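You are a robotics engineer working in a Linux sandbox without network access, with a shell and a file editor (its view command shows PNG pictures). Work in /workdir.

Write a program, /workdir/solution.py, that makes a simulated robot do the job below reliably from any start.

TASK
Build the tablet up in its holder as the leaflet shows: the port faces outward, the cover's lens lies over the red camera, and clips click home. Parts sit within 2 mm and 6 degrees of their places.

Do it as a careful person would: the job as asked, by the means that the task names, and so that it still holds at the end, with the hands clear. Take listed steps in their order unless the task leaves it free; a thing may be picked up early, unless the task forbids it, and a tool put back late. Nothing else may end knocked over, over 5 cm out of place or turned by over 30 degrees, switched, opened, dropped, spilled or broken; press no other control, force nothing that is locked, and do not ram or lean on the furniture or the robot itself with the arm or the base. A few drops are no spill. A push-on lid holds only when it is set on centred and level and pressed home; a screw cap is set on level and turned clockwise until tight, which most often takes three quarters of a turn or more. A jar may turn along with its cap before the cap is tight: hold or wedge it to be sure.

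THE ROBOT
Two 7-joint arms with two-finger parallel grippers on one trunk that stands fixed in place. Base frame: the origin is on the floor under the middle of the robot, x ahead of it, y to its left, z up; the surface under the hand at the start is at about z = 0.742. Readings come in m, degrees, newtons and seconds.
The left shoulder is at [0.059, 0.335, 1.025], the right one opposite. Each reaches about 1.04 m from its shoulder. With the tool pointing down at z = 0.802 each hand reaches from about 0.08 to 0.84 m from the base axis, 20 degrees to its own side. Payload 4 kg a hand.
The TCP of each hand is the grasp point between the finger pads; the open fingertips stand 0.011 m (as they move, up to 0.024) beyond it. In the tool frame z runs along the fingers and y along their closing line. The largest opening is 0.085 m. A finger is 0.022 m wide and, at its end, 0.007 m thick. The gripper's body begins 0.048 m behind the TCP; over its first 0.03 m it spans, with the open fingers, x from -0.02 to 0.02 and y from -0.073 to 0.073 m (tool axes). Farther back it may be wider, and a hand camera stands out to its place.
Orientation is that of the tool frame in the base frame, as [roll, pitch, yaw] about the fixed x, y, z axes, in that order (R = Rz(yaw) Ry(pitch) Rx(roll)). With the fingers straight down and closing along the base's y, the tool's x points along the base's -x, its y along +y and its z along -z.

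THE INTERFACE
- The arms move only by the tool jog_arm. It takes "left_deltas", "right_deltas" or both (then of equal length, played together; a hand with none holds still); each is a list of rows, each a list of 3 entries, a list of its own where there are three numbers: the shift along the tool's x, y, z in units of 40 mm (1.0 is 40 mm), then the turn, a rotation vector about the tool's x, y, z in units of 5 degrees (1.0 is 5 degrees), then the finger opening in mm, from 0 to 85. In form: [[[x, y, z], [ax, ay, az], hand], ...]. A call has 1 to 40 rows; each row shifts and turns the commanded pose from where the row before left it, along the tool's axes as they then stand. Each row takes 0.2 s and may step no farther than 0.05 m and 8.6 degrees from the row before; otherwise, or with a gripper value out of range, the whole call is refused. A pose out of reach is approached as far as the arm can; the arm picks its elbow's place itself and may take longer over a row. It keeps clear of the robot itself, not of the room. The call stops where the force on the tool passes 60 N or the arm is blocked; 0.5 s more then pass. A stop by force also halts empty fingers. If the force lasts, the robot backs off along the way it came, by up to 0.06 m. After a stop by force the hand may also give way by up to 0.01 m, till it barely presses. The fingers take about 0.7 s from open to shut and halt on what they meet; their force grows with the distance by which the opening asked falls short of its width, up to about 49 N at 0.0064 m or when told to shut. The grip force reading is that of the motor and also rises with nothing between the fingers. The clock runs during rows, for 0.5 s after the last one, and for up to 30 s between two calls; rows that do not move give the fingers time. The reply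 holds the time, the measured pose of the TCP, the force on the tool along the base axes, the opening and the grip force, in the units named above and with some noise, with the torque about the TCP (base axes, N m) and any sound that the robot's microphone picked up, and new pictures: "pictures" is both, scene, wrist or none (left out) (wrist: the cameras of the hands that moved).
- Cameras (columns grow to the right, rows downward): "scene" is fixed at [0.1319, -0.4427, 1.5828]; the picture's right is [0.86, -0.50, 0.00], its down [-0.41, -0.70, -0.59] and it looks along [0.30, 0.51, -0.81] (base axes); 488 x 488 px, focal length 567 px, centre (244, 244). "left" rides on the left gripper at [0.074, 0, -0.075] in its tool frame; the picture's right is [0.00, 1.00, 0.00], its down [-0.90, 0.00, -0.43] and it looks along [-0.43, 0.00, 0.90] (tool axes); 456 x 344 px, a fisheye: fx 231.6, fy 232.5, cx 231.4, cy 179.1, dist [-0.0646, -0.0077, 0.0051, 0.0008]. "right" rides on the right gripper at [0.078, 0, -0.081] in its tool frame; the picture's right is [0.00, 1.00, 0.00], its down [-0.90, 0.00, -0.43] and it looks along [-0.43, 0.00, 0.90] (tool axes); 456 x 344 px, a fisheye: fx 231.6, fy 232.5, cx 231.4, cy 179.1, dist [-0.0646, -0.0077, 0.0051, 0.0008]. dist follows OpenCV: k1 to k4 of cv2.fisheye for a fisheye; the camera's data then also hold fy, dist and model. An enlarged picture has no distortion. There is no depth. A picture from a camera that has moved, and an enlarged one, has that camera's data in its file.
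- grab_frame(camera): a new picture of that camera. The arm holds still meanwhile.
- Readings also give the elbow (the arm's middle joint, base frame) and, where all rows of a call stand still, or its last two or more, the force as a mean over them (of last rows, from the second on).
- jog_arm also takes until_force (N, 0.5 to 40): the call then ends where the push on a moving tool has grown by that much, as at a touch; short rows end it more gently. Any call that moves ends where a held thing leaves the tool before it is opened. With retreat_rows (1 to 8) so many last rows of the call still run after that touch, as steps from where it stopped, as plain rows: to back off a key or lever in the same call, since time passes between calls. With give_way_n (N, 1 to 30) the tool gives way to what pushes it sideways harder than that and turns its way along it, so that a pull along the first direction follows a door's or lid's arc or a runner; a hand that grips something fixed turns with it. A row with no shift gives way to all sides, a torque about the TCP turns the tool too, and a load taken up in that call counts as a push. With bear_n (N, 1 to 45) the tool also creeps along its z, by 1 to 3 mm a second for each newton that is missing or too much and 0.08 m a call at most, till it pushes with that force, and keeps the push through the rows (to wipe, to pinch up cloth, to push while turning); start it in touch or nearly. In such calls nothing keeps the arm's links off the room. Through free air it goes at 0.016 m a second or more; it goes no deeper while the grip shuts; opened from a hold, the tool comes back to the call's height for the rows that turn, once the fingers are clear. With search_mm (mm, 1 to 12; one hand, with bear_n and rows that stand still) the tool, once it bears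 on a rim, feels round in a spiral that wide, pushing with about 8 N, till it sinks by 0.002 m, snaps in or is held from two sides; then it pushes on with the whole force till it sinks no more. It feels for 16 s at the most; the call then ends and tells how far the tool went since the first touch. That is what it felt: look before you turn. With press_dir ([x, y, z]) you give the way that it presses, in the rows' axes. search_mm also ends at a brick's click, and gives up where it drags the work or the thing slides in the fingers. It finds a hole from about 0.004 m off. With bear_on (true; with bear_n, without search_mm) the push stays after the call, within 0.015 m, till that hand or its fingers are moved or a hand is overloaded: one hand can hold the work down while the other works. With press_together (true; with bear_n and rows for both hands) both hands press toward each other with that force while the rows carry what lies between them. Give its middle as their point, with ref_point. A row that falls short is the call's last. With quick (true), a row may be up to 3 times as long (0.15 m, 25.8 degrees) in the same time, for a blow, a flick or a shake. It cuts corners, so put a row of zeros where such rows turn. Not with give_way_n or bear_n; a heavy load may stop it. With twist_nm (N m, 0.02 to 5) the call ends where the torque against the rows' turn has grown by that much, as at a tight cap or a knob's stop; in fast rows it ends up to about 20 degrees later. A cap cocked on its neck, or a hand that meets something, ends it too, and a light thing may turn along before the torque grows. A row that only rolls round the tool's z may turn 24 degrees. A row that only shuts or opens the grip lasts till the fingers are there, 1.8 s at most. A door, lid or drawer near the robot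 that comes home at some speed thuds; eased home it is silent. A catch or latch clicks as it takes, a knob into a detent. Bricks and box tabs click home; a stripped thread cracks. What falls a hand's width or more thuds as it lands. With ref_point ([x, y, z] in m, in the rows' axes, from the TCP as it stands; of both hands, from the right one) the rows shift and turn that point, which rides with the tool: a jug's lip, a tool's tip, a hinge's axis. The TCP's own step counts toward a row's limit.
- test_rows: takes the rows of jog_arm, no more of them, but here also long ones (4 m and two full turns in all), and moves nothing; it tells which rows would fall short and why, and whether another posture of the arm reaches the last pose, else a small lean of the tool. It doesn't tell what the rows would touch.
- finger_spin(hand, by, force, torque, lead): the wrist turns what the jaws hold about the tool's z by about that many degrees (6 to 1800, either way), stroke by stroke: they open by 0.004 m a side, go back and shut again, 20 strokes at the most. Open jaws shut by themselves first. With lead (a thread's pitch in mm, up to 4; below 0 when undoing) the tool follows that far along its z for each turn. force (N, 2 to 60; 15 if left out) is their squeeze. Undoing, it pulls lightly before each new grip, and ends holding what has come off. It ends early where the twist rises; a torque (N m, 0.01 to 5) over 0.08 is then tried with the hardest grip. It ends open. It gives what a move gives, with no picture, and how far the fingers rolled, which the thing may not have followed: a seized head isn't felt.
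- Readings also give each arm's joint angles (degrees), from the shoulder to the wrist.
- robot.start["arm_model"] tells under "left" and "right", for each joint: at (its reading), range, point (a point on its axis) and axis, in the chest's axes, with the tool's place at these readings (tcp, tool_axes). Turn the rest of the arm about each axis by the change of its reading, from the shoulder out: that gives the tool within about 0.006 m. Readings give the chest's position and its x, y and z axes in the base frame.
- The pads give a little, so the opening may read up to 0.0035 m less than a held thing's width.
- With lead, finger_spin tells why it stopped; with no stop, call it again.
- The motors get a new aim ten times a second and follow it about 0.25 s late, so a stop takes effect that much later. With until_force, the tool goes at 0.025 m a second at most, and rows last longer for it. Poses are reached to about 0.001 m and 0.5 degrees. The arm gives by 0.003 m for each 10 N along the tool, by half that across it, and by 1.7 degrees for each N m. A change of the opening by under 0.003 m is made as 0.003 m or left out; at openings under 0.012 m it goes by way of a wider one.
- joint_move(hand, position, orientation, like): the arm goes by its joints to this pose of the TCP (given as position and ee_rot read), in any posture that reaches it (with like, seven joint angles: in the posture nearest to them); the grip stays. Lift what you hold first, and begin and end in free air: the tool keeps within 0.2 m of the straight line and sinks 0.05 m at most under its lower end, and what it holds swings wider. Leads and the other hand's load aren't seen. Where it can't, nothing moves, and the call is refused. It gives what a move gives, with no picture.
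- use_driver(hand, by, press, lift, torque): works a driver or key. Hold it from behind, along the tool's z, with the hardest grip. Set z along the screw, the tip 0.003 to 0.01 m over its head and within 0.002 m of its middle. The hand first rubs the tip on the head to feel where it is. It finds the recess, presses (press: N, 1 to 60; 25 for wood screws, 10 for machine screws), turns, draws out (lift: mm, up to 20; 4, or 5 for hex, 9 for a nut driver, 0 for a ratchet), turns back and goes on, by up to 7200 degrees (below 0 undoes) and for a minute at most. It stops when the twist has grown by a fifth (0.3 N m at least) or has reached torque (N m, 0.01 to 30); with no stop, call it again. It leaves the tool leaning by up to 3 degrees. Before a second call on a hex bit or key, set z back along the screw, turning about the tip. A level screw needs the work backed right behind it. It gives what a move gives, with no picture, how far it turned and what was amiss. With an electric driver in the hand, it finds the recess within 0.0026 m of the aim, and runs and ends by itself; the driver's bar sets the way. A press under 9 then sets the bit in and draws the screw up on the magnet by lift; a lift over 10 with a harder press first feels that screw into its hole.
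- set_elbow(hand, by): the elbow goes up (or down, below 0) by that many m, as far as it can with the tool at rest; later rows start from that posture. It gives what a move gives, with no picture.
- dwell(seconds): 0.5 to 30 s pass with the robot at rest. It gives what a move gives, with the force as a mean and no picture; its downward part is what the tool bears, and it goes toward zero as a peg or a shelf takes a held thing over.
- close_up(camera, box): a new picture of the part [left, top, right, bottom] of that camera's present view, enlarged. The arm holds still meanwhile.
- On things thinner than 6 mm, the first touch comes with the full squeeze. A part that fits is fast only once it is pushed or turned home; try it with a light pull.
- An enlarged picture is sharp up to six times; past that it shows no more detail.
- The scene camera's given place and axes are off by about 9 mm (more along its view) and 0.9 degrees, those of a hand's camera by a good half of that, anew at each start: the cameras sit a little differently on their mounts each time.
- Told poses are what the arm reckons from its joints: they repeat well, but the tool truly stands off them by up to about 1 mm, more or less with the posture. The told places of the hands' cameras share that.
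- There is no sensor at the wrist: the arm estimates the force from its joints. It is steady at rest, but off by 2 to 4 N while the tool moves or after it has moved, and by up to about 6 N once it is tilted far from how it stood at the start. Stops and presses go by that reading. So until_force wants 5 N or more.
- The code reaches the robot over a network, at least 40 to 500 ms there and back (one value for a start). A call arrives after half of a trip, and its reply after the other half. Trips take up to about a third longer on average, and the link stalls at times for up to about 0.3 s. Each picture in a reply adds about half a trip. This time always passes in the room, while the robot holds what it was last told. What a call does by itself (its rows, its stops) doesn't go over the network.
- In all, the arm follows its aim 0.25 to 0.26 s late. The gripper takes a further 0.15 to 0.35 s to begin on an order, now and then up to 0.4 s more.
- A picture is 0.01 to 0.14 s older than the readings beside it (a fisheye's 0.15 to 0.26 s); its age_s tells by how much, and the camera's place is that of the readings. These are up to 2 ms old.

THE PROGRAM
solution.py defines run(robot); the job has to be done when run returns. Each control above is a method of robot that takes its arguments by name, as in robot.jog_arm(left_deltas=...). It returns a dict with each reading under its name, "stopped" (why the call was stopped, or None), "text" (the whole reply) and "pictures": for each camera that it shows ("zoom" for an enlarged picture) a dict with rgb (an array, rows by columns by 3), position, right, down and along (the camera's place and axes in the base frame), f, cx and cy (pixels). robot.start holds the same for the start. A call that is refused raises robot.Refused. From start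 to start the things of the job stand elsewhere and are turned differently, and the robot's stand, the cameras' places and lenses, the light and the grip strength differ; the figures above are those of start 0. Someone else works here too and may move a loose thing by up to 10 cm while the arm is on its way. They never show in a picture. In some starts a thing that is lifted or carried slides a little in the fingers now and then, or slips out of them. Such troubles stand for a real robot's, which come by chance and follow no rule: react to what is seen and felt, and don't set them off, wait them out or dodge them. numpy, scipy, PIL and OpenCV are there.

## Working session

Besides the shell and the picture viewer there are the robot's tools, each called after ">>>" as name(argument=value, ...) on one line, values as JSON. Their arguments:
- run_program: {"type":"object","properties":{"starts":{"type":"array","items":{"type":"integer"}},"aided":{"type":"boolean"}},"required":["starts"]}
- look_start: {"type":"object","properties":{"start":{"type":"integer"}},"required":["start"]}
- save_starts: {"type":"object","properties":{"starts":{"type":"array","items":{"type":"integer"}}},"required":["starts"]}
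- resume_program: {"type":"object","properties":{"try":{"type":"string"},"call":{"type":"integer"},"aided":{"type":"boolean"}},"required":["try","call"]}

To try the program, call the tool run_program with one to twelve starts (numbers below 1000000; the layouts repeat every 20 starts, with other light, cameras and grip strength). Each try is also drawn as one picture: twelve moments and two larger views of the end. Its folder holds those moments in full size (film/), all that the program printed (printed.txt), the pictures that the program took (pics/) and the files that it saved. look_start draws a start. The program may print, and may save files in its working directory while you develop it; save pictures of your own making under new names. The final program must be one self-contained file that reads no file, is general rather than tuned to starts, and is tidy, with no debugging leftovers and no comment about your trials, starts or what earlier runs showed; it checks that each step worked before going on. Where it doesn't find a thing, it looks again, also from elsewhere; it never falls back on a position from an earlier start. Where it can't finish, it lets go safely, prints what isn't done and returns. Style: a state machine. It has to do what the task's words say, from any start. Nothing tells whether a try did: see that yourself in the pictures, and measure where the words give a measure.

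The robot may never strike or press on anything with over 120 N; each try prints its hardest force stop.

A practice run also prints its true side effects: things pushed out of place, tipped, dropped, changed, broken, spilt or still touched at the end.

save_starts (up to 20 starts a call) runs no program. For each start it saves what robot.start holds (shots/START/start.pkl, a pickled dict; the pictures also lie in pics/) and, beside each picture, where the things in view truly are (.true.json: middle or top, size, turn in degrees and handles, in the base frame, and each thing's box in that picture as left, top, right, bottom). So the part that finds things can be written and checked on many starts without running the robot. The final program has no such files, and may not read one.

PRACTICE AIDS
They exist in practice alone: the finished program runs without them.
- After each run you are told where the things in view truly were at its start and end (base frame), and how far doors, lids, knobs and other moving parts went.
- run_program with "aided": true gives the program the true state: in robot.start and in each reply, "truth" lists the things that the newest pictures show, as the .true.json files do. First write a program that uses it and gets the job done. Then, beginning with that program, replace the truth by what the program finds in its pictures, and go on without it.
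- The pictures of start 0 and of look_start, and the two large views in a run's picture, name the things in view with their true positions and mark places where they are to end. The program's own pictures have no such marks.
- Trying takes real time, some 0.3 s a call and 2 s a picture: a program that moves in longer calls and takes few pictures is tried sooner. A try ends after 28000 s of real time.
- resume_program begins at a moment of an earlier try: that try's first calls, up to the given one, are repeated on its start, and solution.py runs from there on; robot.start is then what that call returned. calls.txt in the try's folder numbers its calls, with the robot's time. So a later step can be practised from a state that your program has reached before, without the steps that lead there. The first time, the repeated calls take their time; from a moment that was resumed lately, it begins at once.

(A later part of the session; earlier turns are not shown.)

View /workdir/runs/069_start418/film.png

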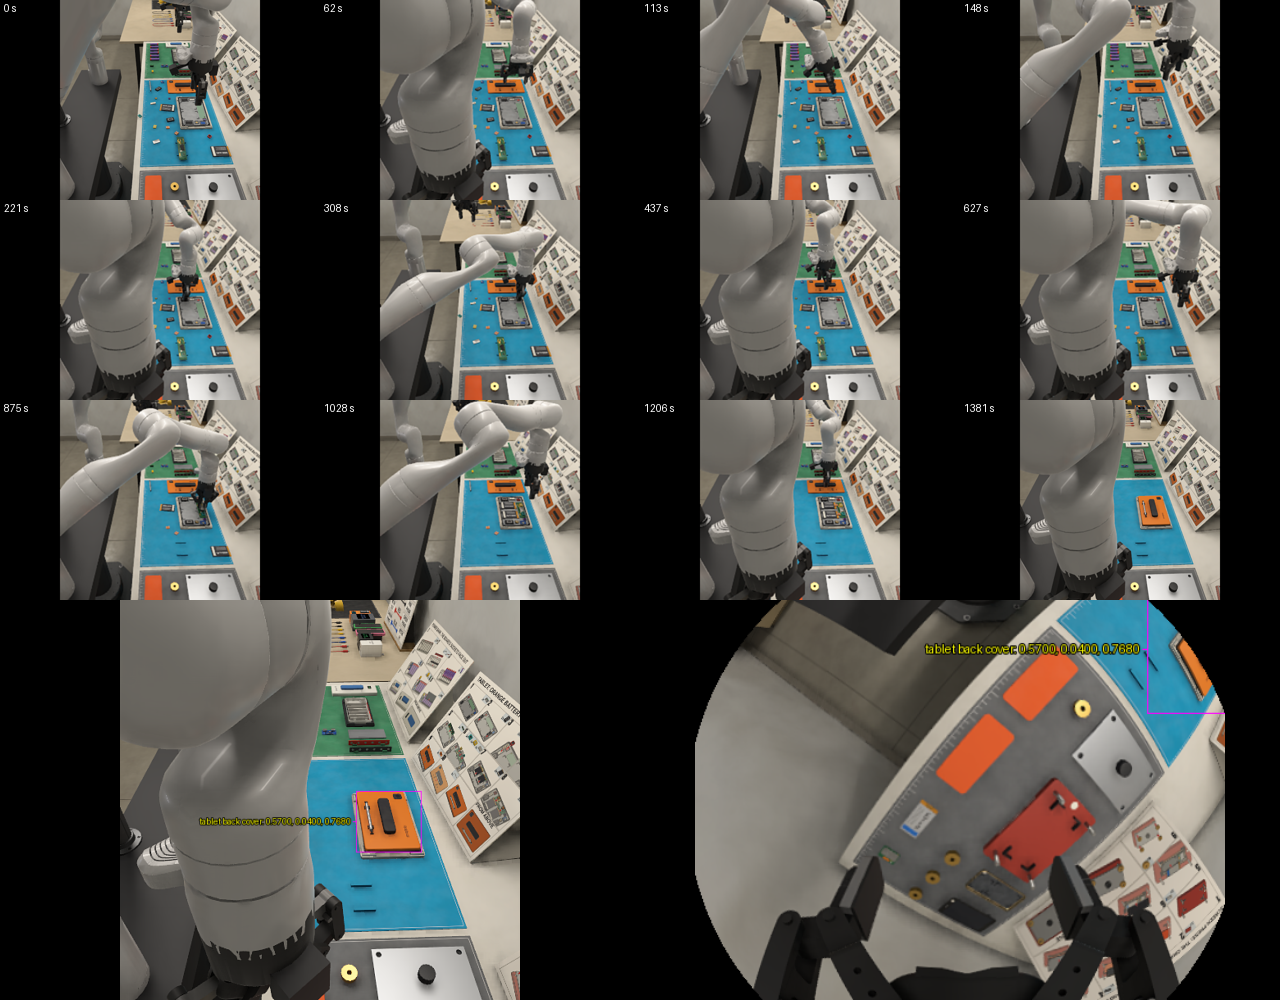

